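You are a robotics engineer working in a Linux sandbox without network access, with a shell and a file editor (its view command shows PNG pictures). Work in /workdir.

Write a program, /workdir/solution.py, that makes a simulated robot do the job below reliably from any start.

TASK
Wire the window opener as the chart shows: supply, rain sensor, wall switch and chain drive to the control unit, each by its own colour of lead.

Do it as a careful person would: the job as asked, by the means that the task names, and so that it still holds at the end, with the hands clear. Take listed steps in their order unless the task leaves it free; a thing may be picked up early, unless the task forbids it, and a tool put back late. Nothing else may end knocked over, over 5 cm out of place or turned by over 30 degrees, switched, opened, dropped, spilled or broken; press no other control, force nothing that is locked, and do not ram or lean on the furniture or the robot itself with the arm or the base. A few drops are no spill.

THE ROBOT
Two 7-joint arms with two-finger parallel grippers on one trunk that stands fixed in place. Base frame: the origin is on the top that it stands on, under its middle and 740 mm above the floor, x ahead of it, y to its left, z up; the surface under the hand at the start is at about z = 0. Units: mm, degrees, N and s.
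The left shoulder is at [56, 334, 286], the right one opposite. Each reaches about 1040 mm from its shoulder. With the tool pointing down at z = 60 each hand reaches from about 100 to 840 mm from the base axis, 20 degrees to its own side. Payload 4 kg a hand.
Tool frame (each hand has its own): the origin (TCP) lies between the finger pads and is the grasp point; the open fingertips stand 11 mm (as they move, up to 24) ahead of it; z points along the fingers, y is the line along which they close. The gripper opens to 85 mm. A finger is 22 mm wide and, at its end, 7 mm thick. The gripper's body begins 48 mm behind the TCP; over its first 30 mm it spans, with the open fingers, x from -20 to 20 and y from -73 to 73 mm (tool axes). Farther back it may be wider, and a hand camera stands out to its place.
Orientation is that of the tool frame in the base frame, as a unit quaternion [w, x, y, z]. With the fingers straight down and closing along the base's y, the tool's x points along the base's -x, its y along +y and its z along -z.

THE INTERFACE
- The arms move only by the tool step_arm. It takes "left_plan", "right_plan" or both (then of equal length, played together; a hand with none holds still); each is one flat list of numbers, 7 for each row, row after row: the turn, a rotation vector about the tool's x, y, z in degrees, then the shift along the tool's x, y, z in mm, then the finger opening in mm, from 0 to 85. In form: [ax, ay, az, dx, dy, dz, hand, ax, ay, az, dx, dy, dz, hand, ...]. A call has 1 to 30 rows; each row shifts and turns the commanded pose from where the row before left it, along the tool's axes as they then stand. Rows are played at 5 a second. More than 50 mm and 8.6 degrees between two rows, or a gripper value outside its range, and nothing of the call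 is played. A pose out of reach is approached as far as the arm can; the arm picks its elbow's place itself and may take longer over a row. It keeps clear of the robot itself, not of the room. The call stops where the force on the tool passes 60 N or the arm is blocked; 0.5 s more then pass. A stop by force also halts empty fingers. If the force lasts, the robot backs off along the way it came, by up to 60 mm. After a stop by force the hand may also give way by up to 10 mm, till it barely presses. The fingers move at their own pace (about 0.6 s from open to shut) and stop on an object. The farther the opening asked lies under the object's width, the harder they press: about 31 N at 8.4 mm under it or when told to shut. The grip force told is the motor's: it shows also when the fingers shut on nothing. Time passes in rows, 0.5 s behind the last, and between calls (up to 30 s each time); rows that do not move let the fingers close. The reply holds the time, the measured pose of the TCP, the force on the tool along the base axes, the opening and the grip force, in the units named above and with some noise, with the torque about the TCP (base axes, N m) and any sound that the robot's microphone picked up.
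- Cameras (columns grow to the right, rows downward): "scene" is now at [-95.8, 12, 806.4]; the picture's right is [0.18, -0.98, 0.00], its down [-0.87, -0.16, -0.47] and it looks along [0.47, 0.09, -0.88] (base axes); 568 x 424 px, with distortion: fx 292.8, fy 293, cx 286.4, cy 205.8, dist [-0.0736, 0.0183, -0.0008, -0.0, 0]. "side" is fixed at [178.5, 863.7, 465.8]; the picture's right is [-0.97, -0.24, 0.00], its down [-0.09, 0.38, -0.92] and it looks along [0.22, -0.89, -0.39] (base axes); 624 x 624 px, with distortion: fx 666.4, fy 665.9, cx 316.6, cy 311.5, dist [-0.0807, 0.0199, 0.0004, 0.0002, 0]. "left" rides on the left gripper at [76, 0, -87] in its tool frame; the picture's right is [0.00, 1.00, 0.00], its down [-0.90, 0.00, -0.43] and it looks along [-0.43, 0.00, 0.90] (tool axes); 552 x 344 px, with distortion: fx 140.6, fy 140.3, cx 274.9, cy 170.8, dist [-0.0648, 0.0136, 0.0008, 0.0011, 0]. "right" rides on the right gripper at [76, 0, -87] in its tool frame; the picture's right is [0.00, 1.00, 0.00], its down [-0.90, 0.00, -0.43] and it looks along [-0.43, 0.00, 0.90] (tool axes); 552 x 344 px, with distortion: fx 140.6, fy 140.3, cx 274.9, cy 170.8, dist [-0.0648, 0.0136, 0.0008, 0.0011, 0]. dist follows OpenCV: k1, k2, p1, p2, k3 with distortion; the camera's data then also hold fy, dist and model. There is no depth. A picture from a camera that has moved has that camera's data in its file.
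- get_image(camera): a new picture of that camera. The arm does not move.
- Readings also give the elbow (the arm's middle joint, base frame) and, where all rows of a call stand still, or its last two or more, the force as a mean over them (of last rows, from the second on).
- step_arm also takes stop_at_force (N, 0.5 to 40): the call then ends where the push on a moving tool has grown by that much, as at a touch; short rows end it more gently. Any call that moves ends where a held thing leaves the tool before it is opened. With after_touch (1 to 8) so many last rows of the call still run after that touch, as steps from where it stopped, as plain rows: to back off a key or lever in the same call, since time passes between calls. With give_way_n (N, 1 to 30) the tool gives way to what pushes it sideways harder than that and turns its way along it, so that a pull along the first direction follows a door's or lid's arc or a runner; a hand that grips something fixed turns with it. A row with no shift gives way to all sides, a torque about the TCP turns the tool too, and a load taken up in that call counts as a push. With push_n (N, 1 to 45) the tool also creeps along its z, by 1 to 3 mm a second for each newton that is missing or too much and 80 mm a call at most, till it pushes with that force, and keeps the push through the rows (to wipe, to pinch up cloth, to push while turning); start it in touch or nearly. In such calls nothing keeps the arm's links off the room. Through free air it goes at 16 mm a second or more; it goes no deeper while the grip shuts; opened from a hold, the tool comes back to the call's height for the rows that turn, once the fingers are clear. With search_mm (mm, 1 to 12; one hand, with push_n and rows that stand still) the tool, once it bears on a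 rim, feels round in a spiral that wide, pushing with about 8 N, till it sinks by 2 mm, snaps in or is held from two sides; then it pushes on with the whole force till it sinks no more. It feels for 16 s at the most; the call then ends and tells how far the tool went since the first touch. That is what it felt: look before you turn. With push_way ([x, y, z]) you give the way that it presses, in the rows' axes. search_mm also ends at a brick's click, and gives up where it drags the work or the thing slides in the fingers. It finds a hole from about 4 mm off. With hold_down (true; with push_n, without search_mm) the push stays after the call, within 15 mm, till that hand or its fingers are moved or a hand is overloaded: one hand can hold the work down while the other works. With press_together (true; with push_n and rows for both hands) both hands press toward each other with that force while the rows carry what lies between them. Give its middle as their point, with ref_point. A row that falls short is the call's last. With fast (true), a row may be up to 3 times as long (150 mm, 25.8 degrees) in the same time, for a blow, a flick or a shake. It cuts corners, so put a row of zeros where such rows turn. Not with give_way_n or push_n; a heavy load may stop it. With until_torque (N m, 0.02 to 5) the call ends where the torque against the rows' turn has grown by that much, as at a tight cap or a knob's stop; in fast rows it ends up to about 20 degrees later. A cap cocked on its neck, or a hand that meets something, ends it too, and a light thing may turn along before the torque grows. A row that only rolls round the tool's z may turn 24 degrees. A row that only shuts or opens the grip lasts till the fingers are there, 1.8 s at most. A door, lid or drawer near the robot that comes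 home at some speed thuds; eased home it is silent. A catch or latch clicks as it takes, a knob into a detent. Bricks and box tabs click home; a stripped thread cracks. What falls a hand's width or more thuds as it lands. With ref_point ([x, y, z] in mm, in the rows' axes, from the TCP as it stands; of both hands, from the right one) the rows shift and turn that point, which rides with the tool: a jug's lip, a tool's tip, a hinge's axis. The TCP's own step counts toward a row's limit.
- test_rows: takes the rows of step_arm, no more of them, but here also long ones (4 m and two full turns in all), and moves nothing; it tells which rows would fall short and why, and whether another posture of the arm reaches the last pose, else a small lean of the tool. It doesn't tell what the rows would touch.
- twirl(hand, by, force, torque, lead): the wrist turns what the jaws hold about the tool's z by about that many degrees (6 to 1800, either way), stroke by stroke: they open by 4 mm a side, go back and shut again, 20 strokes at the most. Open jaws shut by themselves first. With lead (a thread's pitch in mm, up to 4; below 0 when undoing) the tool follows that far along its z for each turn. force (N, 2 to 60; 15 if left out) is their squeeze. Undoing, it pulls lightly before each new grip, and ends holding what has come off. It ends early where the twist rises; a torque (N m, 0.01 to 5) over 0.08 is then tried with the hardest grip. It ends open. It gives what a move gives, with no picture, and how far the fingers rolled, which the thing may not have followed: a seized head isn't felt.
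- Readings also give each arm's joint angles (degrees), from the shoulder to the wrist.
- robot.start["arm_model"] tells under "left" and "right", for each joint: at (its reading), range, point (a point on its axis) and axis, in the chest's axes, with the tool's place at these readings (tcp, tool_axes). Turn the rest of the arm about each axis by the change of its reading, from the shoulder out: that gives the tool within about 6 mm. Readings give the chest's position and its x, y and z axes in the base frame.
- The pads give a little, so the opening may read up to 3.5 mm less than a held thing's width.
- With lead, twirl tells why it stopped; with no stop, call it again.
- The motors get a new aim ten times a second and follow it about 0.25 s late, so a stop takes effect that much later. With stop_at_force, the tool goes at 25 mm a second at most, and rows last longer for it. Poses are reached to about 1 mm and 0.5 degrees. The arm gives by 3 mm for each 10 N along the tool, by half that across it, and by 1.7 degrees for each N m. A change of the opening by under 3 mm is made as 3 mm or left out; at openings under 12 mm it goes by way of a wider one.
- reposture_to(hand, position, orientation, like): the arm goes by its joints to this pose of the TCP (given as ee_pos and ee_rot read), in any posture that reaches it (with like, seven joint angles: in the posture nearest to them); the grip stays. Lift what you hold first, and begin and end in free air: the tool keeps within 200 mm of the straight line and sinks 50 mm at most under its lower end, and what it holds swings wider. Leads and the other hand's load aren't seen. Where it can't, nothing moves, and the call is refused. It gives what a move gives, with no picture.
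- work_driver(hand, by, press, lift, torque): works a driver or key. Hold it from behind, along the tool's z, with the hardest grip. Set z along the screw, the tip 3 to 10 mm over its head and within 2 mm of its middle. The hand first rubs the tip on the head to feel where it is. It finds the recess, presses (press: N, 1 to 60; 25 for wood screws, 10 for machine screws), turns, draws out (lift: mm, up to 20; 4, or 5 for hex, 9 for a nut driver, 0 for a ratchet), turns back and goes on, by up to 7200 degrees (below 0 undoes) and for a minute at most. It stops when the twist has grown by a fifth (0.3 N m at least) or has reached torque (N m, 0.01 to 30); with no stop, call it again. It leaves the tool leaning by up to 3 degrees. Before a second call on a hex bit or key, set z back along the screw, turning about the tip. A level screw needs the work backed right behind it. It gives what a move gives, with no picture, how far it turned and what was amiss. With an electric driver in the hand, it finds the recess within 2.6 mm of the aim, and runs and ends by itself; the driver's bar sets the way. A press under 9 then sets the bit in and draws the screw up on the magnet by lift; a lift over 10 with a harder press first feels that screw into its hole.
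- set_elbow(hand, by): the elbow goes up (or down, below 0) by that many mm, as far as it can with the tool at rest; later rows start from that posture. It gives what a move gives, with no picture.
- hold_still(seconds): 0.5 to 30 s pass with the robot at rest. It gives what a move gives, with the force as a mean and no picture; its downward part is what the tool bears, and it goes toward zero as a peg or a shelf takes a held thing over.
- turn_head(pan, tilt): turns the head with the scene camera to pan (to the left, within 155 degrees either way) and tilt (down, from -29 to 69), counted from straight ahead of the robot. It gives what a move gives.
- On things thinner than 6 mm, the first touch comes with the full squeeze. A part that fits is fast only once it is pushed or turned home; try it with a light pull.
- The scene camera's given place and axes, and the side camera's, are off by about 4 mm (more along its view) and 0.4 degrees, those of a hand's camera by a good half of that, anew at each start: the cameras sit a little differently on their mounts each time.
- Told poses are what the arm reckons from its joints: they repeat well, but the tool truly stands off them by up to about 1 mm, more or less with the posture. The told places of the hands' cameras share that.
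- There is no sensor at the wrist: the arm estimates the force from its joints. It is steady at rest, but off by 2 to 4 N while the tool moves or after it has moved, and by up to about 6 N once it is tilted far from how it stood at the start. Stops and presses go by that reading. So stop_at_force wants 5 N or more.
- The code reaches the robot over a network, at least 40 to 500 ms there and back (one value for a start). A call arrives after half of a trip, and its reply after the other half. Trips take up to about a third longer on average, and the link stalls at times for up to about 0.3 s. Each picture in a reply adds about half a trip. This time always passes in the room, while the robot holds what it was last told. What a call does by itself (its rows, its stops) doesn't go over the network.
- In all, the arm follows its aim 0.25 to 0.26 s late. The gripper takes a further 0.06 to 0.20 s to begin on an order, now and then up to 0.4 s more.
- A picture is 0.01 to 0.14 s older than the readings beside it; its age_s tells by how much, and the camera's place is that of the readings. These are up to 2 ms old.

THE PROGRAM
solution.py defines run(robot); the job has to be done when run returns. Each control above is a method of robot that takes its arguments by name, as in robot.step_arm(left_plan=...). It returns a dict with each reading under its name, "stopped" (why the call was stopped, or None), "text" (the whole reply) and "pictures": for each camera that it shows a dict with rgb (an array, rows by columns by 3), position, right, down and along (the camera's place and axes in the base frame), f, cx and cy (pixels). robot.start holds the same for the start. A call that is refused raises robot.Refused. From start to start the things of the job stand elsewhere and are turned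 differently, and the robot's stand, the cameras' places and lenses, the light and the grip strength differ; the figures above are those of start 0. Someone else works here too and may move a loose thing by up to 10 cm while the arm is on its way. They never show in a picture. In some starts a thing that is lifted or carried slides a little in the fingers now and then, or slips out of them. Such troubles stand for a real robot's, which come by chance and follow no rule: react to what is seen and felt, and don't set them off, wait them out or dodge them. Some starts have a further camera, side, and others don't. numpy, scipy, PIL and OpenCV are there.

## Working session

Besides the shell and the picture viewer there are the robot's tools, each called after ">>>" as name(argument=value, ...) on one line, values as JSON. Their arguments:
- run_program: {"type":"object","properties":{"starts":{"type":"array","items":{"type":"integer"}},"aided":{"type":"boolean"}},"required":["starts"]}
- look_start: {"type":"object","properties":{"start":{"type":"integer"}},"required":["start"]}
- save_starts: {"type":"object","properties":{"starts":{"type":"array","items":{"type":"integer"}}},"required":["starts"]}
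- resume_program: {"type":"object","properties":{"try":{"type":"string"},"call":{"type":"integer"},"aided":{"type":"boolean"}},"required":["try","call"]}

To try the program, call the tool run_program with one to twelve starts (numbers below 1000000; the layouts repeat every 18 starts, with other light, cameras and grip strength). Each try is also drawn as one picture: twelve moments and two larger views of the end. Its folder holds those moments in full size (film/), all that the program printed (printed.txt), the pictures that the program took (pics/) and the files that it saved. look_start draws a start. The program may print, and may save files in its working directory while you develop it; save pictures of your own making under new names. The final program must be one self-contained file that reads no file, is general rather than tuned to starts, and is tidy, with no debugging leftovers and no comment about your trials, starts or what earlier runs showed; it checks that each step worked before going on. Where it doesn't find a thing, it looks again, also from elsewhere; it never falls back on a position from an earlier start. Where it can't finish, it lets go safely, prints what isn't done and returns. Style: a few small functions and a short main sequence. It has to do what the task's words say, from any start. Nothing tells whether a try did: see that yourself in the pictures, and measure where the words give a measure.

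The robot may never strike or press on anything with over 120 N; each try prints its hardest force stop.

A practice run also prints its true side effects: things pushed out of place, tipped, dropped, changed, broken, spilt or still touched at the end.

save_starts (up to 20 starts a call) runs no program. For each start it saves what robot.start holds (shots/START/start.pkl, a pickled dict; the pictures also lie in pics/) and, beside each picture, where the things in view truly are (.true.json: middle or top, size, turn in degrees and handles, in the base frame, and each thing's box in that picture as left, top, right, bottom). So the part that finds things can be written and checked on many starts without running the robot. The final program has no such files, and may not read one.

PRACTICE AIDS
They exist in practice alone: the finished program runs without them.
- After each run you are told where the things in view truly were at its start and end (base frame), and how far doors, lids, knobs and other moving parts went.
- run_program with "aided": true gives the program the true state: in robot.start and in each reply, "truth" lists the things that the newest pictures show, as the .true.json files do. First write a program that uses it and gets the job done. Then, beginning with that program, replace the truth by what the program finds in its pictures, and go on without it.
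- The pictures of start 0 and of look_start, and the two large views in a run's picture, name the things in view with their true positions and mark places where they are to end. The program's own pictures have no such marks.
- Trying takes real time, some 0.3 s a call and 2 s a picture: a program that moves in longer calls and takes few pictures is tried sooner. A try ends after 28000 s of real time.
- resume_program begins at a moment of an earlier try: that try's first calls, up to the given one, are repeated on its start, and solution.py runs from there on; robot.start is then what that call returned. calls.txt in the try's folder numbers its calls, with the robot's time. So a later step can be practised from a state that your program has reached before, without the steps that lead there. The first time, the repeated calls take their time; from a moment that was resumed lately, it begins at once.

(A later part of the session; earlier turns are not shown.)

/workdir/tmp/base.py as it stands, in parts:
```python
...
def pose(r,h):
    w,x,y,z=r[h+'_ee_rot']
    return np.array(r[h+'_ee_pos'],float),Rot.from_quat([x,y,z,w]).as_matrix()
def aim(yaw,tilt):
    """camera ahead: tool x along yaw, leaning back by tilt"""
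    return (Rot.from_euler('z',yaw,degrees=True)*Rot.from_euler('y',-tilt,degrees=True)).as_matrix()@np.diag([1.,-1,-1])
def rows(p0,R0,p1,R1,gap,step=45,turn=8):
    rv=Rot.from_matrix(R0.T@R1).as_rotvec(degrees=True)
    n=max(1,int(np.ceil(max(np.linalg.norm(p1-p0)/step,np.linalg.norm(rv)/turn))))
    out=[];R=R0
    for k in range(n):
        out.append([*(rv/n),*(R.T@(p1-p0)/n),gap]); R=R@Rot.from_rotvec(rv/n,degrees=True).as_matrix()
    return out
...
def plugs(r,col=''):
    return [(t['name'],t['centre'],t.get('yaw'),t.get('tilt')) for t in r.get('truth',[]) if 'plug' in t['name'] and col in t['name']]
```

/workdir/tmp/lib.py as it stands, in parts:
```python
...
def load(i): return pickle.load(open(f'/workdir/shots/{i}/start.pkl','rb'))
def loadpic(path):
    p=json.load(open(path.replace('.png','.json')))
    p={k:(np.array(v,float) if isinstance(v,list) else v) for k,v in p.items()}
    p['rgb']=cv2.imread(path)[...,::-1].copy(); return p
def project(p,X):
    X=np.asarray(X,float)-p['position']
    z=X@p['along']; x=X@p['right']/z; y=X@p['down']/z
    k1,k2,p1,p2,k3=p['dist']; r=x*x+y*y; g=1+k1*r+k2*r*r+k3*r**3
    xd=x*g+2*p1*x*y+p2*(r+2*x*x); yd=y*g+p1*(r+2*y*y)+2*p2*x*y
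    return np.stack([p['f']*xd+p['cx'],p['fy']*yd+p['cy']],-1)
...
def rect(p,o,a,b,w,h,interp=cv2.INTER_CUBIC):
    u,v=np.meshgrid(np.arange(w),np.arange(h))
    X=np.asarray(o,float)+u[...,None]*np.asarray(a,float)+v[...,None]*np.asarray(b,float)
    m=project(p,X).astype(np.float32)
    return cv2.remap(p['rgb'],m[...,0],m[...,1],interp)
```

View /workdir/tmp/c.png

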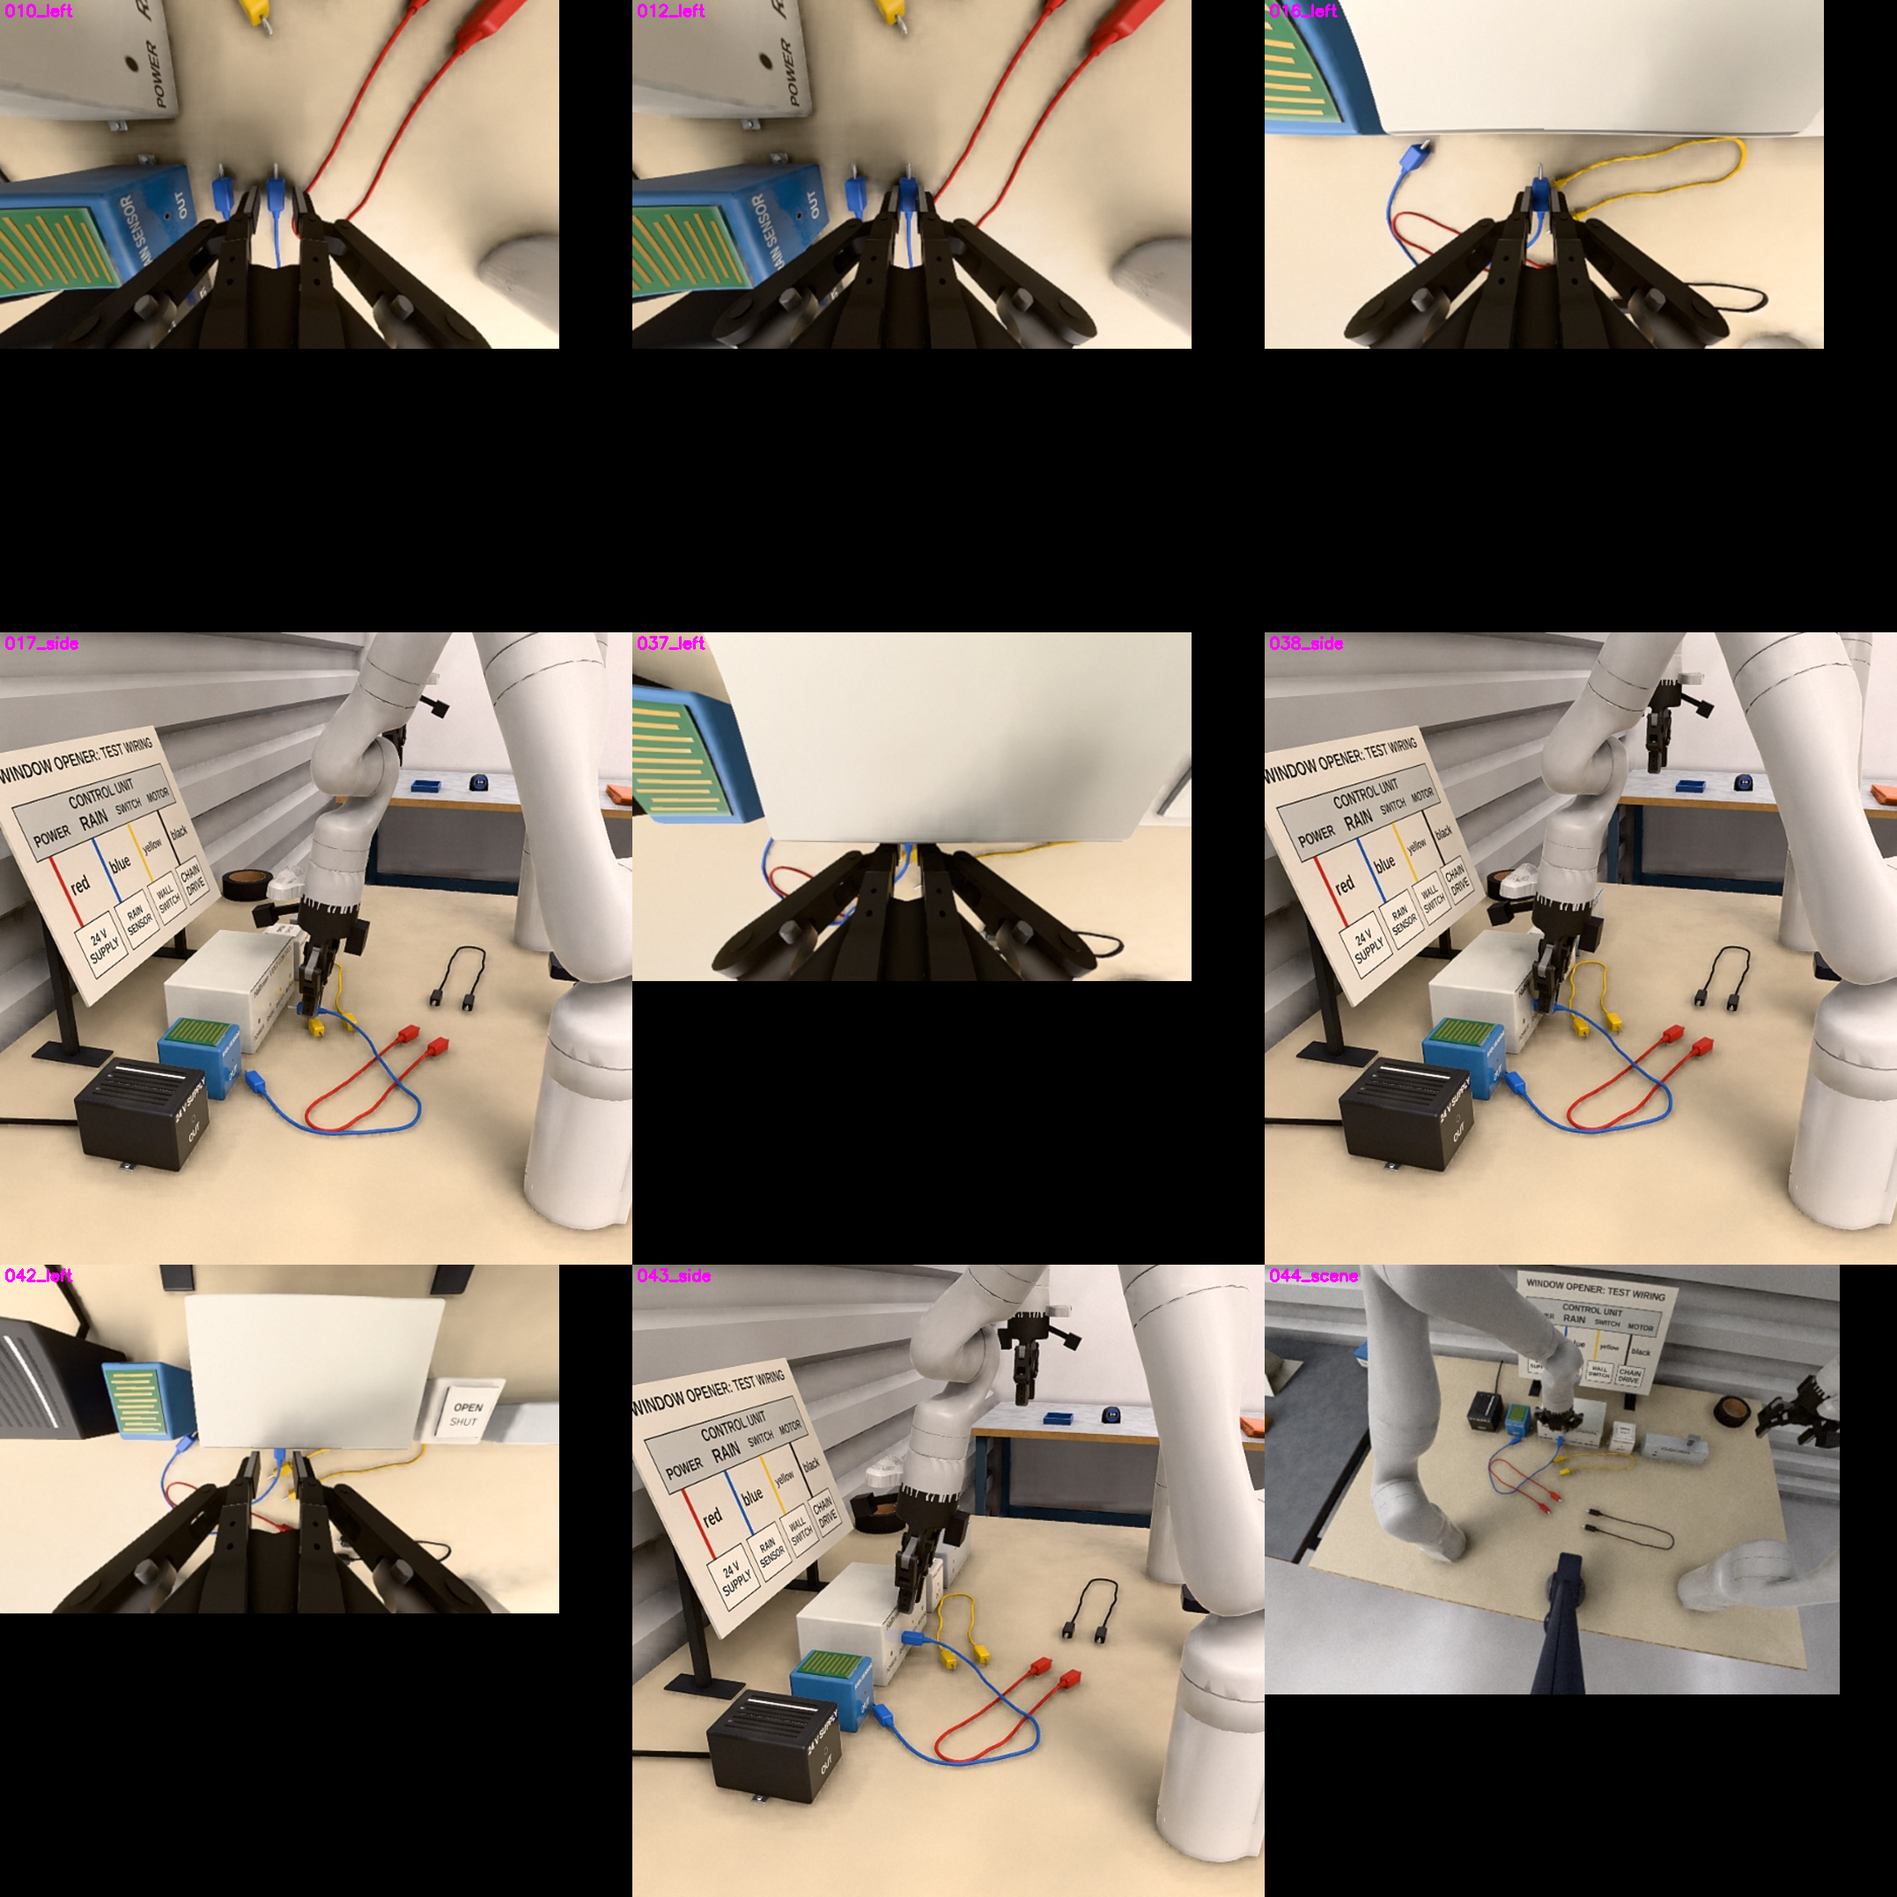

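```bash
cd /workdir/tmp; cat > r4.py <<'E'
from lib import *
import itertools
BOX=[(285,80,100,72),(170,62,70,70),(0,194,120,92),(-165,68,60,70),(-335,200,44,72)]
def draw(p,o,s):
    im=cv2.resize(p['rgb'],None,fx=s,fy=s,interpolation=cv2.INTER_CUBIC)
    for v,w,d,h in BOX:
        C=np.array([[a*d,v+(b-.5)*w,c*h] for a,b,c in itertools.product((0,1),repeat=3)])+o
        for i,j in itertools.combinations(range(8),2):
            if bin(i^j).count('1')==1:
                X=np.linspace(C[i],C[j],20); X=X[((X-p['position'])@p['along'])>20]
                if len(X)>1: cv2.polylines(im,[(((project(p,X)+.5)*s-.5)*16).astype(np.int32)],False,(255,0,0),1,cv2.LINE_AA,4)
    return im
def cal(p):
    p['position']=p['position']+2.2*p['right']; return p
ims=[draw(cal(loadpic('/workdir/runs/'+f)),[440,65,0],1.7) for f in ('003_start0/pics/008_left.png','003_start0/pics/021_left.png','003_start0/pics/018_left.png','004_start0/pics/045_left.png')]
a=draw(load(1)['pictures']['side'],[440,110,0],1.5)[200:]; b=draw(load(4)['pictures']['side'],[440,-50,0],1.5)[200:]
top=np.vstack([np.hstack(ims[:2]),np.hstack(ims[2:])]); bot=np.hstack([a,b])
cv2.imwrite('c.png',np.vstack([top[:,:bot.shape[1]],bot])[...,::-1])
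E
python3 r4.py
```

```text
(no output)
```

View /workdir/tmp/c.png

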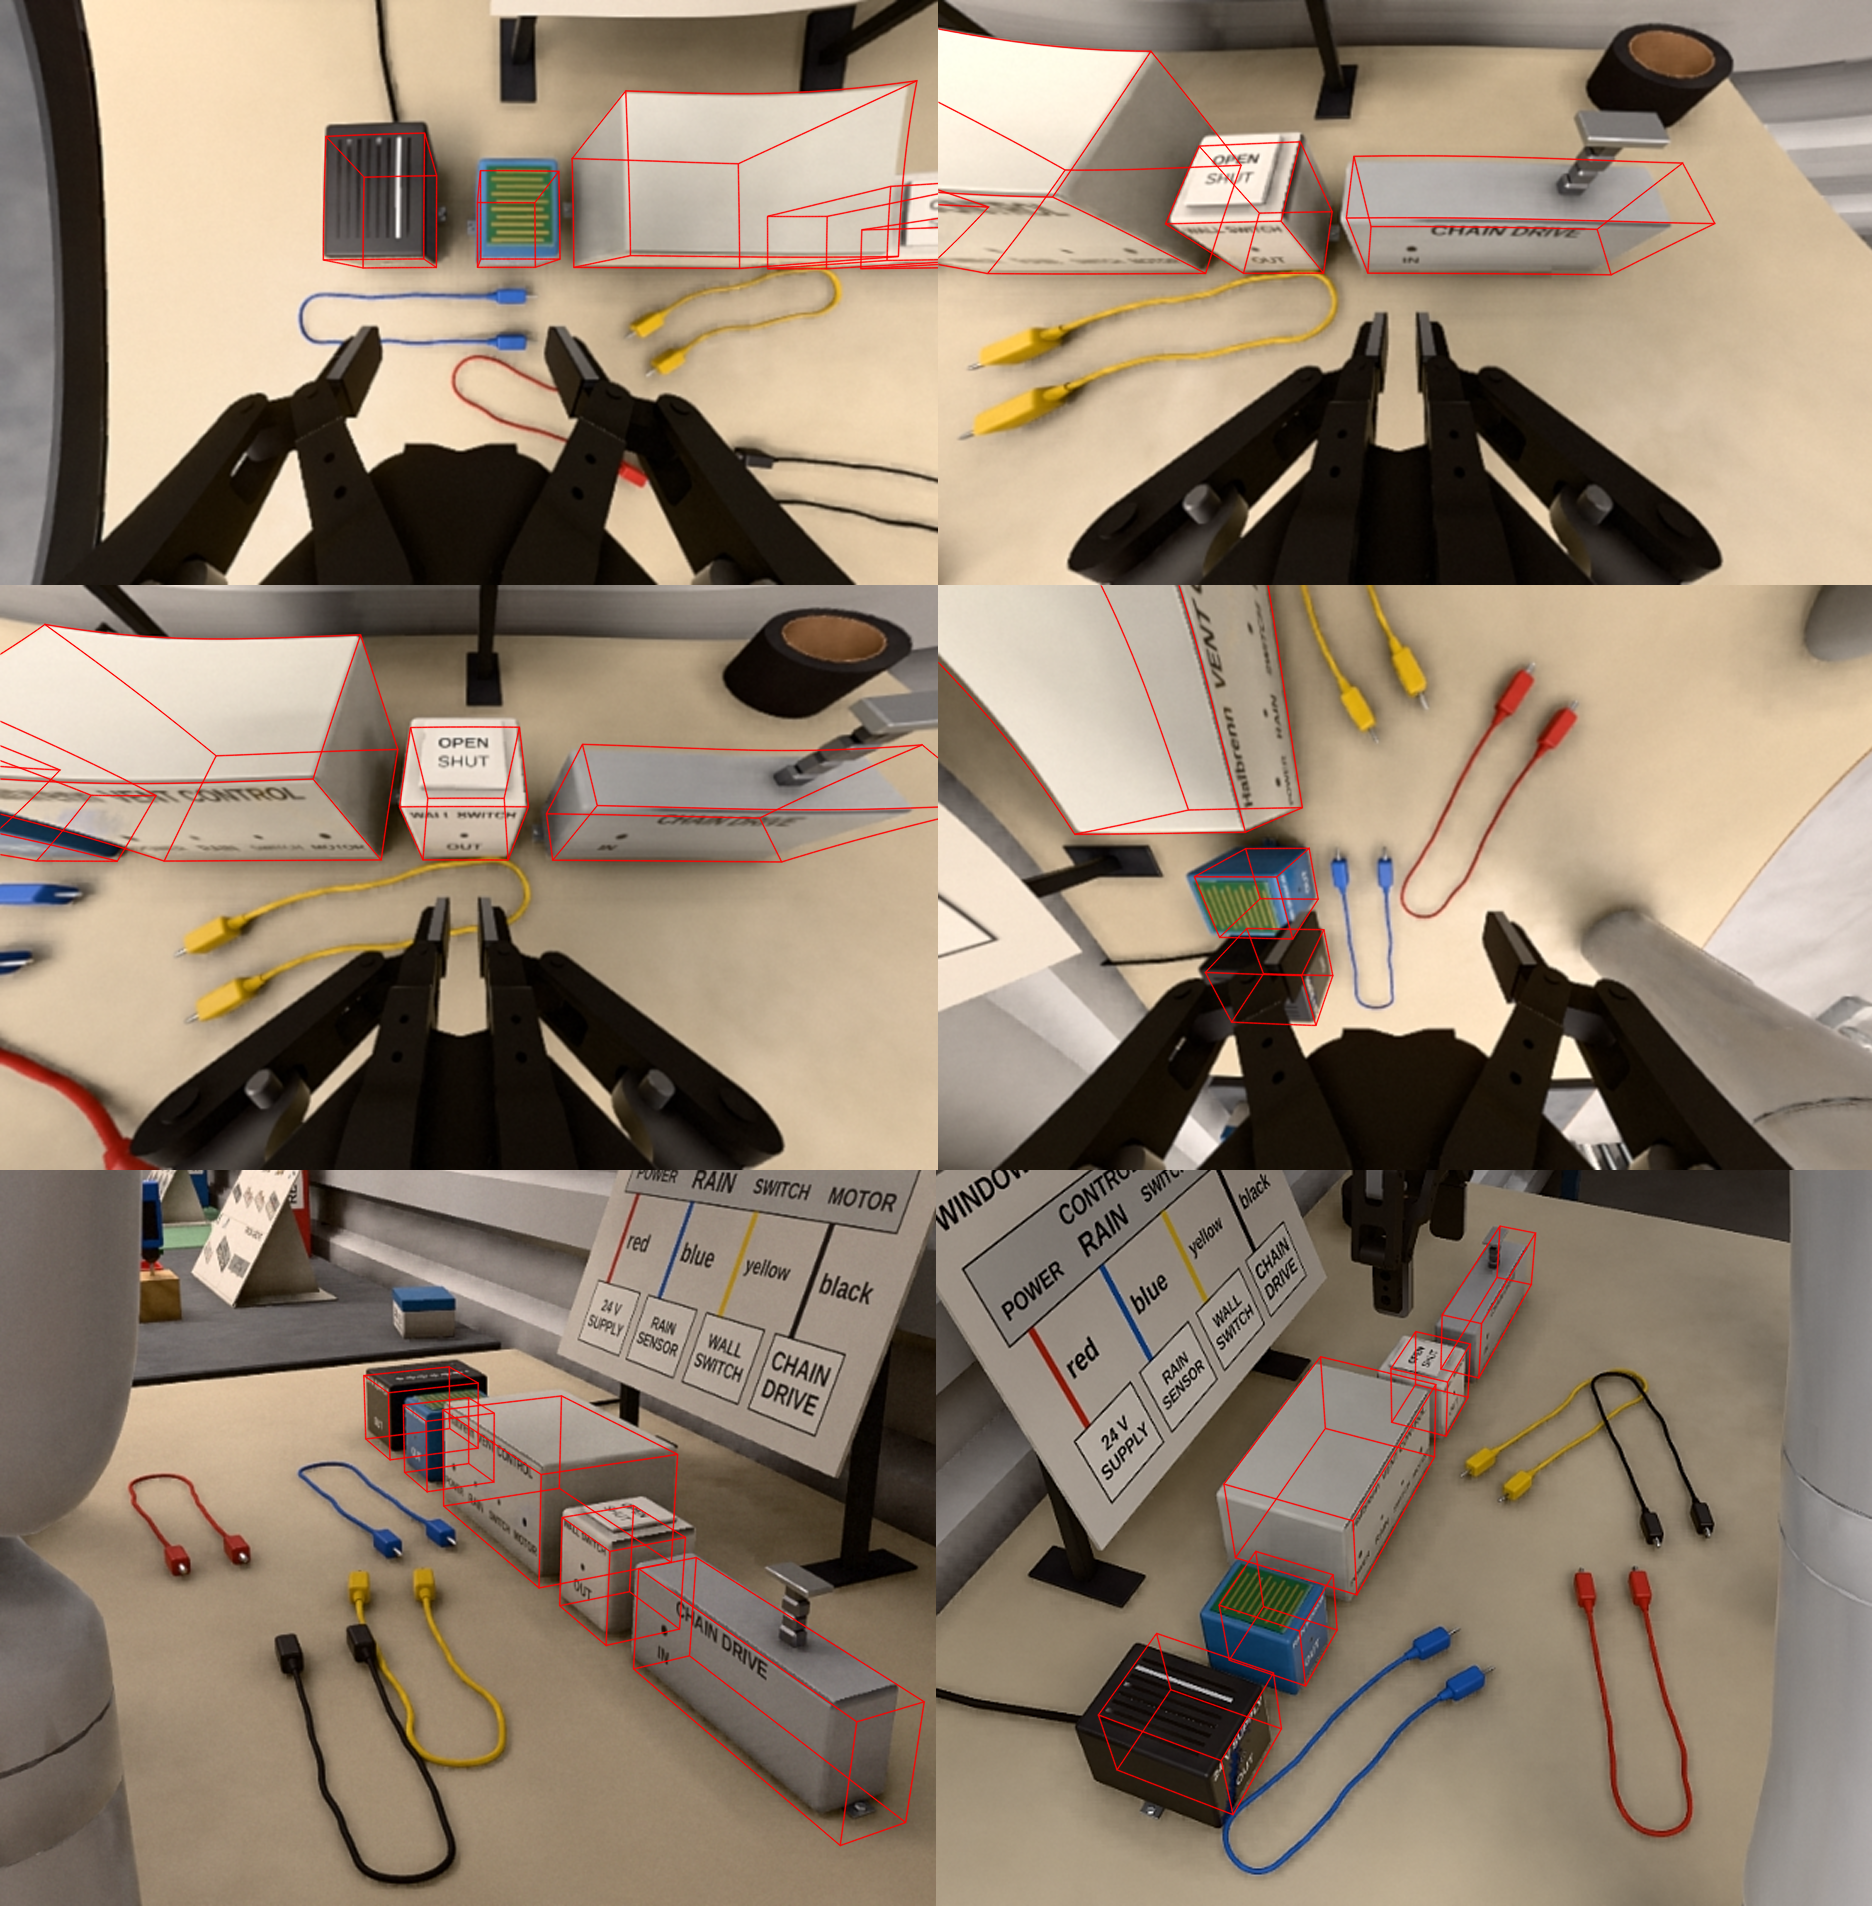

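```bash
cd /workdir; cat >> tmp/base.py <<'E'
class C(B):
    """tracks the commanded pose"""
    def __init__(s,robot):
        s.r=robot; s.last=robot.start; s.cmd={h:pose(s.last,h) for h in ('left','right')}
    def go(s,h,p,R,gap,step=45,verbose=True,tail=0,**kw):
        p=np.array(p,float)
        rs=rows(*s.cmd[h],p,R,gap,step)+[[0]*6+[gap]]*tail
        for i in range(0,len(rs),30):
            s.last=s.r.step_arm(**{h+'_plan':[float(v) for r in rs[i:i+30] for v in r]},**kw)
        p1,R1=pose(s.last,h)
        s.cmd[h]=(p1,R1) if s.last['stopped'] or 'push_n' in kw else (p,R)
        if verbose: print('go',h,p.round(1),'err',(p1-p).round(1),np.round(Rot.from_matrix(R.T@R1).as_rotvec(degrees=True),1),'F',s.last[h+'_ft_force'],s.last[h+'_finger_gap'],s.last['t'],extra(s.last))
        return s.last
def extra(r):
    return [l for l in r['text'].split('\n') if not l.startswith(('left_','right_','chest','head','t:','left joints','right joints'))]
E
cat /workdir/tmp/base.py - > /workdir/solution.py <<'E'
def run(robot):
    b=C(robot); h='left'
    b.go('right',[350,-400,300],aim(180,0),85)
    def pic(c=''): print(plugs(robot.get_image(camera='left'),c))
    b.go(h,[380,200,150],aim(-90,0),30)
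    T=10
    R=aim(-90,T); c=np.array([359,229.,7.5]); d=np.array([0,-1.,0])
    p=c-4*d-R[:,2]*18.5; p[2]=27
    b.go(h,p+[0,0,30],R,30); b.go(h,p,R,30)
    r=b.go(h,p,R,0,tail=1)
    p0,R0=pose(b.last,h); cin=R0.T@(c-p0); print('in hand',cin)
    b.go(h,p+[0,0,30],R,0)
    R=aim(0,T); S=np.array([440,89,38.])
    at=lambda x,dy=0,dz=0: S+[x-28,dy,dz]-R@cin
    b.go(h,at(-25),R,0,step=25,tail=1); pic('blue')
    for dy,dz in [(0,0),(1,0),(2,0),(3,0),(-1,0),(-2,0),(-3,0),(0,1),(0,2),(0,3),(0,-1),(0,-2),(0,-3)]:
        print('---',dy,dz)
        b.go(h,at(-4,dy,dz),R,0,verbose=False)
        b.go(h,at(7,dy,dz),R,0,step=1,tail=2)
        b.go(h,at(-6,dy,dz),R,0,step=2)
    b.go(h,at(-25),R,0,step=25,tail=1); pic('blue')
    b.go(h,at(-3,2.5,2.5),R,0)
    b.go(h,*b.cmd[h],0,tail=2,push_n=25,search_mm=6,push_way=[float(v) for v in R.T@[1,0,0]])
    b.go(h,*b.cmd[h],0,tail=2)
    p,R=b.cmd[h]; print(p-at(0))
    pic('blue')
    for k in range(1,12):
        b.go(h,p-[k*.7,0,0],R,0,tail=2)
    b.go(h,at(-25),R,0,step=25,tail=1); pic('blue')
E
```

```text
(no output)
```

>>> run_program(starts=[0], aided=true)

```text
start 0: the program ran to its end; ended at 115 s after 66 calls; force stops 0; side effects: opn blue lead a is still touched; picture: runs/006_start0/film.png
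truly, at the start (base frame, mm): red lead middle [286.0, 201.0, 3.0]; red plug middle [210.0, 95.0, 8.0], turned 67.0 degrees; red plug middle [251.0, 71.0, 8.0], turned 65.0 degrees; blue lead middle [382.0, 362.0, 3.0]; blue plug middle [359.0, 228.0, 8.0], turned -72.0 degrees; blue plug middle [407.0, 229.0, 8.0], turned -99.0 degrees; yellow lead middle [399.0, -51.0, 3.0]; yellow plug middle [334.0, 60.0, 8.0], turned -76.0 degrees; yellow plug middle [375.0, 85.0, 8.0], turned 30.0 degrees; black lead middle [187.0, -174.0, 3.0]; black plug middle [176.0, -41.0, 8.0], turned -116.0 degrees; black plug middle [223.0, -46.0, 8.0], turned -93.0 degrees
truly, at the end (base frame, mm): red lead middle [288.0, 200.0, 3.0]; red plug middle [210.0, 95.0, 8.0], turned -103.0 degrees; red plug middle [251.0, 71.0, 8.0], turned -121.0 degrees; blue lead middle [295.0, 212.0, 11.0]; blue plug middle [387.0, 89.0, 39.0], turned -19.0 degrees; blue plug middle [421.0, 232.0, 8.0], turned -48.0 degrees; yellow lead middle [399.0, -51.0, 3.0]; yellow plug middle [334.0, 60.0, 8.0], turned -76.0 degrees; yellow plug middle [375.0, 85.0, 8.0], turned 30.0 degrees; black lead middle [187.0, -174.0, 3.0]; black plug middle [176.0, -41.0, 8.0], turned -116.0 degrees; black plug middle [223.0, -46.0, 8.0], turned -93.0 degrees; tape roll middle [670.0, -470.0, 20.0], turned -90.0 degrees
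2
go left [412.   88.5  56.1] err [-6.3  0.  -4.3] [ 0.2 -1.1  0.2] F [-19.9, -0.5, 5.6] 14.8 83.2 []
go left [399.   88.5  56.1] err [ 5.9 -0.2 -3.8] [-0.1  0.1 -0.1] F [-0.8, 0.5, 0.1] 14.8 85.2 []
--- 0 -3
go left [412.   88.5  55.1] err [-6.   0.  -4.6] [ 0.2 -1.2  0.4] F [-20.8, -0.8, 4.6] 14.8 89.2 []
go left [399.   88.5  55.1] err [ 6.5  0.1 -4.3] [-0.1 -0.  -0.1] F [-2.6, 0.5, -1.2] 14.8 91.2 []
go left [380.   88.5  58.1] err [ 5.9  0.1 -4.2] [-0.1  0.1 -0.1] F [1.3, -0.3, 0.3] 14.8 92.2 []
[('blue plug', [394.0, 89.0, 34.0], 177.0, 90), ('blue plug', [420.0, 231.0, 8.0], 17.0, 90)]
go left [402.   91.   60.6] err [ 3.4  0.  -4.5] [ 0.  -0.2  0. ] F [-4.8, 0.7, 0.4] 14.8 93.2 []
go left [402.   91.   60.6] err [16.4 -2.5 -1.5] [ 0.8 -2.9  0.2] F [-1.7, -0.1, -1.5] 14.8 99.3 ['the left tool went since the first touch: [12.9, -2.5, 3.1]', 'stopped in row 3 (left hand): it sank and bears again, or is held from two sides; the commanded pose is now the measured one']
go left [418.4  88.5  59.1] err [0. 0. 0.] [ 0.1 -0.   0. ] F [-0.8, -0.1, -1.8] 14.8 100.5 []
[12.38542074  0.31769069  0.68514951]
[('blue plug', [425.0, 89.0, 39.0], -21.0, 88), ('blue plug', [420.0, 231.0, 8.0], 24.0, 90)]
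go left [417.7  88.5  59.1] err [ 0.7  0.  -0.1] [0.1 0.1 0. ] F [2.2, 0.5, -1.8] 14.8 101.8 []
go left [417.   88.5  59.1] err [ 1.4  0.  -0.1] [0.1 0.2 0. ] F [2.3, 0.5, -1.8] 14.8 103.0 []
go left [416.3  88.5  59.1] err [ 2.  -0.1 -0.1] [ 0.1  0.2 -0.1] F [4.1, 0.7, -2.3] 14.8 104.2 []
go left [415.6  88.5  59.1] err [ 2.7  0.  -0.1] [ 0.   0.3 -0. ] F [6.3, -0.5, -3.3] 14.8 105.4 []
go left [414.9  88.5  59.1] err [ 3.4  0.  -0.2] [ 0.   0.3 -0. ] F [6.3, -0.5, -3.3] 14.8 106.5 []
go left [414.2  88.5  59.1] err [ 4.   0.  -0.2] [ 0.   0.3 -0.1] F [8.0, -0.4, -3.7] 14.8 107.7 []
go left [413.5  88.5  59.1] err [ 4.7  0.  -0.2] [-0.1  0.5 -0. ] F [9.6, -0.1, -4.2] 14.8 108.9 []
go left [412.8  88.5  59.1] err [ 5.4  0.  -0.2] [-0.1  0.5 -0. ] F [9.6, -0.1, -4.3] 14.8 110.1 []
go left [412.1  88.5  59.1] err [ 6.1  0.  -0.2] [ 0.   0.6 -0.1] F [12.0, -0.1, -6.8] 14.8 111.2 []
go left [411.4  88.5  59.1] err [ 6.7 -0.1 -0.3] [-0.1  0.7 -0.1] F [13.6, 0.3, -7.3] 14.8 112.4 []
go left [410.7  88.5  59.1] err [ 7.4 -0.1 -0.3] [-0.1  0.7 -0.1] F [13.6, 0.3, -7.4] 14.8 113.6 []
go left [381.   88.2  58.4] err [-0.1  0.   0.5] [ 0.1 -0.1  0. ] F [0.6, 2.0, -1.3] 14.8 114.8 []
[('blue plug', [387.0, 89.0, 39.0], -19.0, 88), ('blue plug', [421.0, 232.0, 8.0], -48.0, 90)]
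```

```bash
cd /workdir; cut -c1-400 runs/006_start0/printed.txt
```

```text
go right [ 350. -400.  300.] err [ 0.5 -0.5 -0.4] [-0.1 -0.1 -0. ] F [0.1, 0.5, -0.7] 85.1 3.2 []
go left [380. 200. 150.] err [-0.2 -0.3 -0.1] [-0.2 -0.1  0. ] F [-0.3, 1.2, -0.5] 30.0 6.1 []
go left [359.  236.2  57. ] err [0.2 0.3 0. ] [-0.   0.1  0.1] F [0.9, -0.4, -0.9] 30.0 7.3 []
go left [359.  236.2  27. ] err [-0.4 -0.3  0.5] [-0.2  0.1  0.1] F [1.3, -0.3, 2.0] 30.0 8.1 []
go left [359.  236.2  27. ] err [-0.5 -0.2  0.6] [-0.1 -0.   0.1] F [0.6, -0.2, 0.2] 14.8 9.6 []
in hand [ 3.4106956  -0.53656407 21.00807594]
go left [359.  236.2  57. ] err [-0.1 -0.2  0.6] [-0.1 -0.   0.1] F [0.6, 0.5, -3.4] 14.8 10.3 []
go left [380.   88.5  58.1] err [ 0.1 -0.3  0.5] [-0.1  0.1 -0.2] F [-0.5, 0.2, -2.3] 15.2 13.5 []
[('blue plug', [388.0, 88.0, 39.0], -130.0, 90), ('blue plug', [416.0, 227.0, 8.0], 46.0, 90)]
--- 0 0
go left [412.   88.5  58.1] err [-2.6  0.2  0. ] [ 0.1 -0.1  0. ] F [-6.6, 2.1, 1.5] 15.2 17.6 []
go left [399.   88.5  58.1] err [-0.2 -0.5 -0.3] [-0.1  0.1 -0.1] F [1.7, 2.1, -0.5] 15.2 19.6 []
--- 1 0
go left [412.   89.5  58.1] err [-2.2 -0.6 -0.1] [-0.1 -0.2  0.1] F [-5.0, 0.4, 2.2] 15.2 23.6 []
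go left [399.   89.5  58.1] err [ 1.4 -0.3 -0.6] [-0.1  0.1 -0.1] F [2.2, 1.1, 0.6] 15.2 25.6 []
--- 2 0
go left [412.   90.5  58.1] err [-2.3 -1.5 -0.1] [-0.1 -0.1  0.2] F [-6.5, 0.4, 2.2] 14.8 29.5 []
go left [399.   90.5  58.1] err [ 1.5 -0.4 -0.8] [-0.1  0.1 -0.1] F [2.2, 0.9, -0.7] 14.8 31.5 []
--- 3 0
go left [412.   91.5  58.1] err [-6.4 -0.5 -0.8] [ 0.1 -0.7  0.4] F [-13.1, 0.3, 4.5] 14.8 35.5 []
go left [399.   91.5  58.1] err [ 1.4 -0.4 -1.4] [-0.1  0.1 -0.1] F [1.6, 1.6, -0.9] 14.8 37.4 []
--- -1 0
go left [412.   87.5  58.1] err [-5.1  1.1 -0.6] [ 0.3 -0.5  0. ] F [-13.6, 3.4, 7.0] 14.8 41.4 []
go left [399.   87.5  58.1] err [ 2.  -0.6 -1.2] [-0.1  0.1 -0.1] F [1.5, 2.1, 0.4] 14.8 43.4 []
--- -2 0
go left [412.   86.5  58.1] err [-6.5  0.1 -1. ] [ 0.2 -0.8  0.2] F [-16.1, 2.6, 6.5] 14.8 47.3 []
go left [399.   86.5  58.1] err [ 3.3 -0.7 -1.7] [-0.1  0.1 -0.1] F [0.3, 2.3, -0.5] 14.8 49.3 []
--- -3 0
go left [412.   85.5  58.1] err [-6.4  0.  -2.3] [ 0.1 -0.9  0.4] F [-15.6, 2.2, 3.3] 14.8 53.2 []
go left [399.   85.5  58.1] err [ 3.1 -0.7 -1.8] [-0.1  0.1 -0.1] F [1.2, 2.2, 0.0] 14.8 55.2 []
--- 0 1
go left [412.   88.5  59.1] err [ 0.8  0.3 -1.6] [ 0.1 -0.1  0. ] F [-7.7, 2.6, 3.8] 14.8 59.1 []
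go left [399.   88.5  59.1] err [ 3.2 -0.5 -3. ] [-0.1  0.1 -0.1] F [0.1, 1.5, -1.2] 14.8 61.1 []
--- 0 2
go left [412.   88.5  60.1] err [ 0.7  0.3 -2.1] [ 0.1 -0.2  0. ] F [-7.9, 1.6, 0.8] 14.8 65.1 []
go left [399.   88.5  60.1] err [ 3.7 -0.1 -2.8] [-0.1  0.1 -0.1] F [-0.4, 1.0, -1.0] 14.8 67.1 []
--- 0 3
go left [412.   88.5  61.1] err [ 1.   0.1 -3.3] [ 0.1 -0.2  0. ] F [-7.8, 1.2, 1.1] 14.8 71.0 []
go left [399.   88.5  61.1] err [ 4.5 -0.2 -3.8] [-0.1  0.1 -0.1] F [-0.4, 0.2, -0.6] 14.8 73.2 []
--- 0 -1
go left [412.   88.5  57.1] err [-6.3  0.1 -3.8] [ 0.2 -1.1  0.4] F [-19.9, -0.5, 4.6] 14.8 77.1 []
go left [399.   88.5  57.1] err [ 5.1 -0.5 -3.6] [-0.1  0.1 -0.1] F [-1.0, 0.1, 0.2] 14.8 79.2 []
--- 0 -2
go left [412.   88.5  56.1] err [-6.3  0.  -4.3] [ 0.2 -1.1  0.2] F [-19.9, -0.5, 5.6] 14.8 83.2 []
go left [399.   88.5  56.1] err [ 5.9 -0.2 -3.8] [-0.1  0.1 -0.1] F [-0.8, 0.5, 0.1] 14.8 85.2 []
--- 0 -3
go left [412.   88.5  55.1] err [-6.   0.  -4.6] [ 0.2 -1.2  0.4] F [-20.8, -0.8, 4.6] 14.8 89.2 []
go left [399.   88.5  55.1] err [ 6.5  0.1 -4.3] [-0.1 -0.  -0.1] F [-2.6, 0.5, -1.2] 14.8 91.2 []
go left [380.   88.5  58.1] err [ 5.9  0.1 -4.2] [-0.1  0.1 -0.1] F [1.3, -0.3, 0.3] 14.8 92.2 []
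[('blue plug', [394.0, 89.0, 34.0], 177.0, 90), ('blue plug', [420.0, 231.0, 8.0], 17.0, 90)]
go left [402.   91.   60.6] err [ 3.4  0.  -4.5] [ 0.  -0.2  0. ] F [-4.8, 0.7, 0.4] 14.8 93.2 []
go left [402.   91.   60.6] err [16.4 -2.5 -1.5] [ 0.8 -2.9  0.2] F [-1.7, -0.1, -1.5] 14.8 99.3 ['the left tool went since the first touch: [12.9, -2.5, 3.1]', 'stopped in row 3 (left hand): it sank and bears again, or is held from two sides; the commanded pose is now the measured one']
go left [418.4  88.5  59.1] err [0. 0. 0.] [ 0.1 -0.   0. ] F [-0.8, -0.1, -1.8] 14.8 100.5 []
[12.38542074  0.31769069  0.68514951]
[('blue plug', [425.0, 89.0, 39.0], -21.0, 88), ('blue plug', [420.0, 231.0, 8.0], 24.0, 90)]
go left [417.7  88.5  59.1] err [ 0.7  0.  -0.1] [0.1 0.1 0. ] F [2.2, 0.5, -1.8] 14.8 101.8 []
go left [417.   88.5  59.1] err [ 1.4  0.  -0.1] [0.1 0.2 0. ] F [2.3, 0.5, -1.8] 14.8 103.0 []
go left [416.3  88.5  59.1] err [ 2.  -0.1 -0.1] [ 0.1  0.2 -0.1] F [4.1, 0.7, -2.3] 14.8 104.2 []
go left [415.6  88.5  59.1] err [ 2.7  0.  -0.1] [ 0.   0.3 -0. ] F [6.3, -0.5, -3.3] 14.8 105.4 []
go left [414.9  88.5  59.1] err [ 3.4  0.  -0.2] [ 0.   0.3 -0. ] F [6.3, -0.5, -3.3] 14.8 106.5 []
go left [414.2  88.5  59.1] err [ 4.   0.  -0.2] [ 0.   0.3 -0.1] F [8.0, -0.4, -3.7] 14.8 107.7 []
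go left [413.5  88.5  59.1] err [ 4.7  0.  -0.2] [-0.1  0.5 -0. ] F [9.6, -0.1, -4.2] 14.8 108.9 []
go left [412.8  88.5  59.1] err [ 5.4  0.  -0.2] [-0.1  0.5 -0. ] F [9.6, -0.1, -4.3] 14.8 110.1 []
go left [412.1  88.5  59.1] err [ 6.1  0.  -0.2] [ 0.   0.6 -0.1] F [12.0, -0.1, -6.8] 14.8 111.2 []
go left [411.4  88.5  59.1] err [ 6.7 -0.1 -0.3] [-0.1  0.7 -0.1] F [13.6, 0.3, -7.3] 14.8 112.4 []
go left [410.7  88.5  59.1] err [ 7.4 -0.1 -0.3] [-0.1  0.7 -0.1] F [13.6, 0.3, -7.4] 14.8 113.6 []
go left [381.   88.2  58.4] err [-0.1  0.   0.5] [ 0.1 -0.1  0. ] F [0.6, 2.0, -1.3] 14.8 114.8 []
[('blue plug', [387.0, 89.0, 39.0], -19.0, 88), ('blue plug', [421.0, 232.0, 8.0], -48.0, 90)]
```

```bash
cd /workdir/tmp; cat > r5.py <<'E'
from lib import *
ims=[]
for f,c,yaw in (('004_start0/pics/075_left.png',(176,-41),83),('004_start0/pics/082_left.png',(359,228),-90),('004_start0/pics/090_left.png',(334,60),115),('005_start0/pics/010_left.png',(359,228),-90),('005_start0/pics/012_left.png',(359,228),-90),('004_start0/pics/075_left.png',(210,95),-113)):
    p=loadpic('/workdir/runs/'+f); p['position']=p['position']+2.2*p['right']
    a=np.array([np.cos(np.radians(yaw)),np.sin(np.radians(yaw)),0]); b=np.array([a[1],-a[0],0])
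    o=np.array([*c,7.5])+a*40-b*25
    im=rect(p,o,b/6,-a/6,300,540)
    for k in range(0,540,30): im[k,:8 if k%60 else 20]=(255,0,0)
    for k in range(0,300,30): im[:8,k]=(255,0,0)
    im[240,::3]=(255,0,0); im[::3,150]=(255,0,0)
    ims.append(im)
cv2.imwrite('c.png',np.hstack(ims)[...,::-1])
np.set_printoptions(precision=2,suppress=True,linewidth=200)
for i in (0,3,5,8,13,14,16,20,27,33):
    for cam in ('scene','left'):
        p=load(i)['pictures'][cam]
        t=np.median(rect(p,[150,-150 if cam=='scene' else 0,0],[2,0,0],[0,2,0],100,150).reshape(-1,3),0)
        s=''
        seen=set()
        for th in json.load(open(f'/workdir/shots/{i}/pics/000_{cam}.true.json'))['things']:
            if 'plug' in th['name'] and th['name'] not in seen:
                seen.add(th['name']); u=project(p,th['centre']).round().astype(int)
                if 0<=u[1]<p['rgb'].shape[0] and 0<=u[0]<552: s+=th['name'][:3]+str(p['rgb'][u[1],u[0]]/t)+' '
        print(i,cam,t,s)
E
python3 r5.py
```

```text
0 scene [155. 142. 118.] red[0.94 0.3  0.27] blu[0.23 0.45 0.99] yel[0.92 0.8  0.1 ] bla[0.21 0.21 0.23] 
0 left [223. 197. 164.] red[0.97 0.3  0.27] blu[0.34 0.6  1.27] yel[0.98 0.86 0.2 ] 
3 scene [139. 129. 114.] red[1.01 0.23 0.23] blu[0.2  0.53 1.2 ] yel[1.16 1.01 0.18] bla[0.06 0.07 0.13] 
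3 left [185. 171. 154.] red[0.93 0.3  0.29] blu[0.21 0.51 1.1 ] yel[1.09 0.94 0.16] bla[0.02 0.01 0.03] 
5 scene [178. 165. 140.] red[0.54 0.11 0.04] blu[0.21 0.45 1.03] yel[1.07 0.95 0.39] bla[0.16 0.16 0.16] 
5 left [191. 175. 151.] red[1.17 0.44 0.44] blu[0.34 0.59 1.25] yel[0.17 0.16 0.15] bla[0.28 0.28 0.31] 
8 scene [159. 146. 124.] red[0.78 0.26 0.22] blu[0.32 0.39 0.61] yel[0.76 0.71 0.47] bla[0.26 0.23 0.2 ] 
8 left [198. 178. 156.] red[0.95 0.27 0.25] blu[0.22 0.51 1.15] yel[1.01 0.89 0.25] bla[0.15 0.13 0.18] 
13 scene [197. 166. 128.] red[0.75 0.42 0.34] blu[0.44 0.47 0.62] yel[0.87 0.77 0.27] bla[0.51 0.49 0.45] 
13 left [207. 185. 150.] red[0.97 0.28 0.23] blu[0.29 0.54 1.16] yel[1.05 0.93 0.25] bla[0.31 0.31 0.34] 
14 scene [126. 113.  96.] red[0.67 0.2  0.12] blu[0.2  0.33 0.7 ] yel[1.07 0.94 0.14] bla[0.07 0.04 0.04] 
14 left [155. 142. 125.] red[0.92 0.23 0.22] blu[0.25 0.55 1.26] yel[1.14 1.02 0.3 ] bla[0.16 0.15 0.2 ] 
16 scene [132. 124. 108.] red[0.89 0.23 0.19] blu[0.25 0.47 1.  ] yel[1.28 1.13 0.19] bla[0.1  0.08 0.08] 
16 left [169. 151. 130.] red[0.96 0.25 0.23] blu[0.22 0.54 1.22] yel[1.24 1.11 0.18] bla[0.25 0.25 0.29] 
20 scene [147. 132.  91.] red[0.94 0.3  0.16] blu[0.28 0.47 0.9 ] yel[1.29 1.16 0.22] bla[0.11 0.1  0.02] 
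20 left [176. 164. 129.] red[0.86 0.23 0.13] blu[0.22 0.48 1.05] yel[1.25 1.1  0.22] bla[0.3  0.3  0.31] 
27 scene [137. 127. 110.] red[1.05 0.26 0.21] blu[0.22 0.52 1.15] yel[1.31 1.17 0.35] bla[0.07 0.07 0.1 ] 
27 left [175. 162. 145.] red[0.97 0.25 0.22] blu[0.21 0.5  1.12] yel[1.13 0.99 0.27] bla[0.23 0.23 0.27] 
33 scene [154. 135. 110.] red[0.94 0.21 0.16] blu[0.14 0.48 1.15] yel[1.21 1.06 0.09] bla[0.14 0.11 0.11] 
33 left [180. 165. 137.] red[0.88 0.25 0.22] blu[0.23 0.5  1.1 ] yel[1.27 1.11 0.36] bla[0.17 0.16 0.19] 
```

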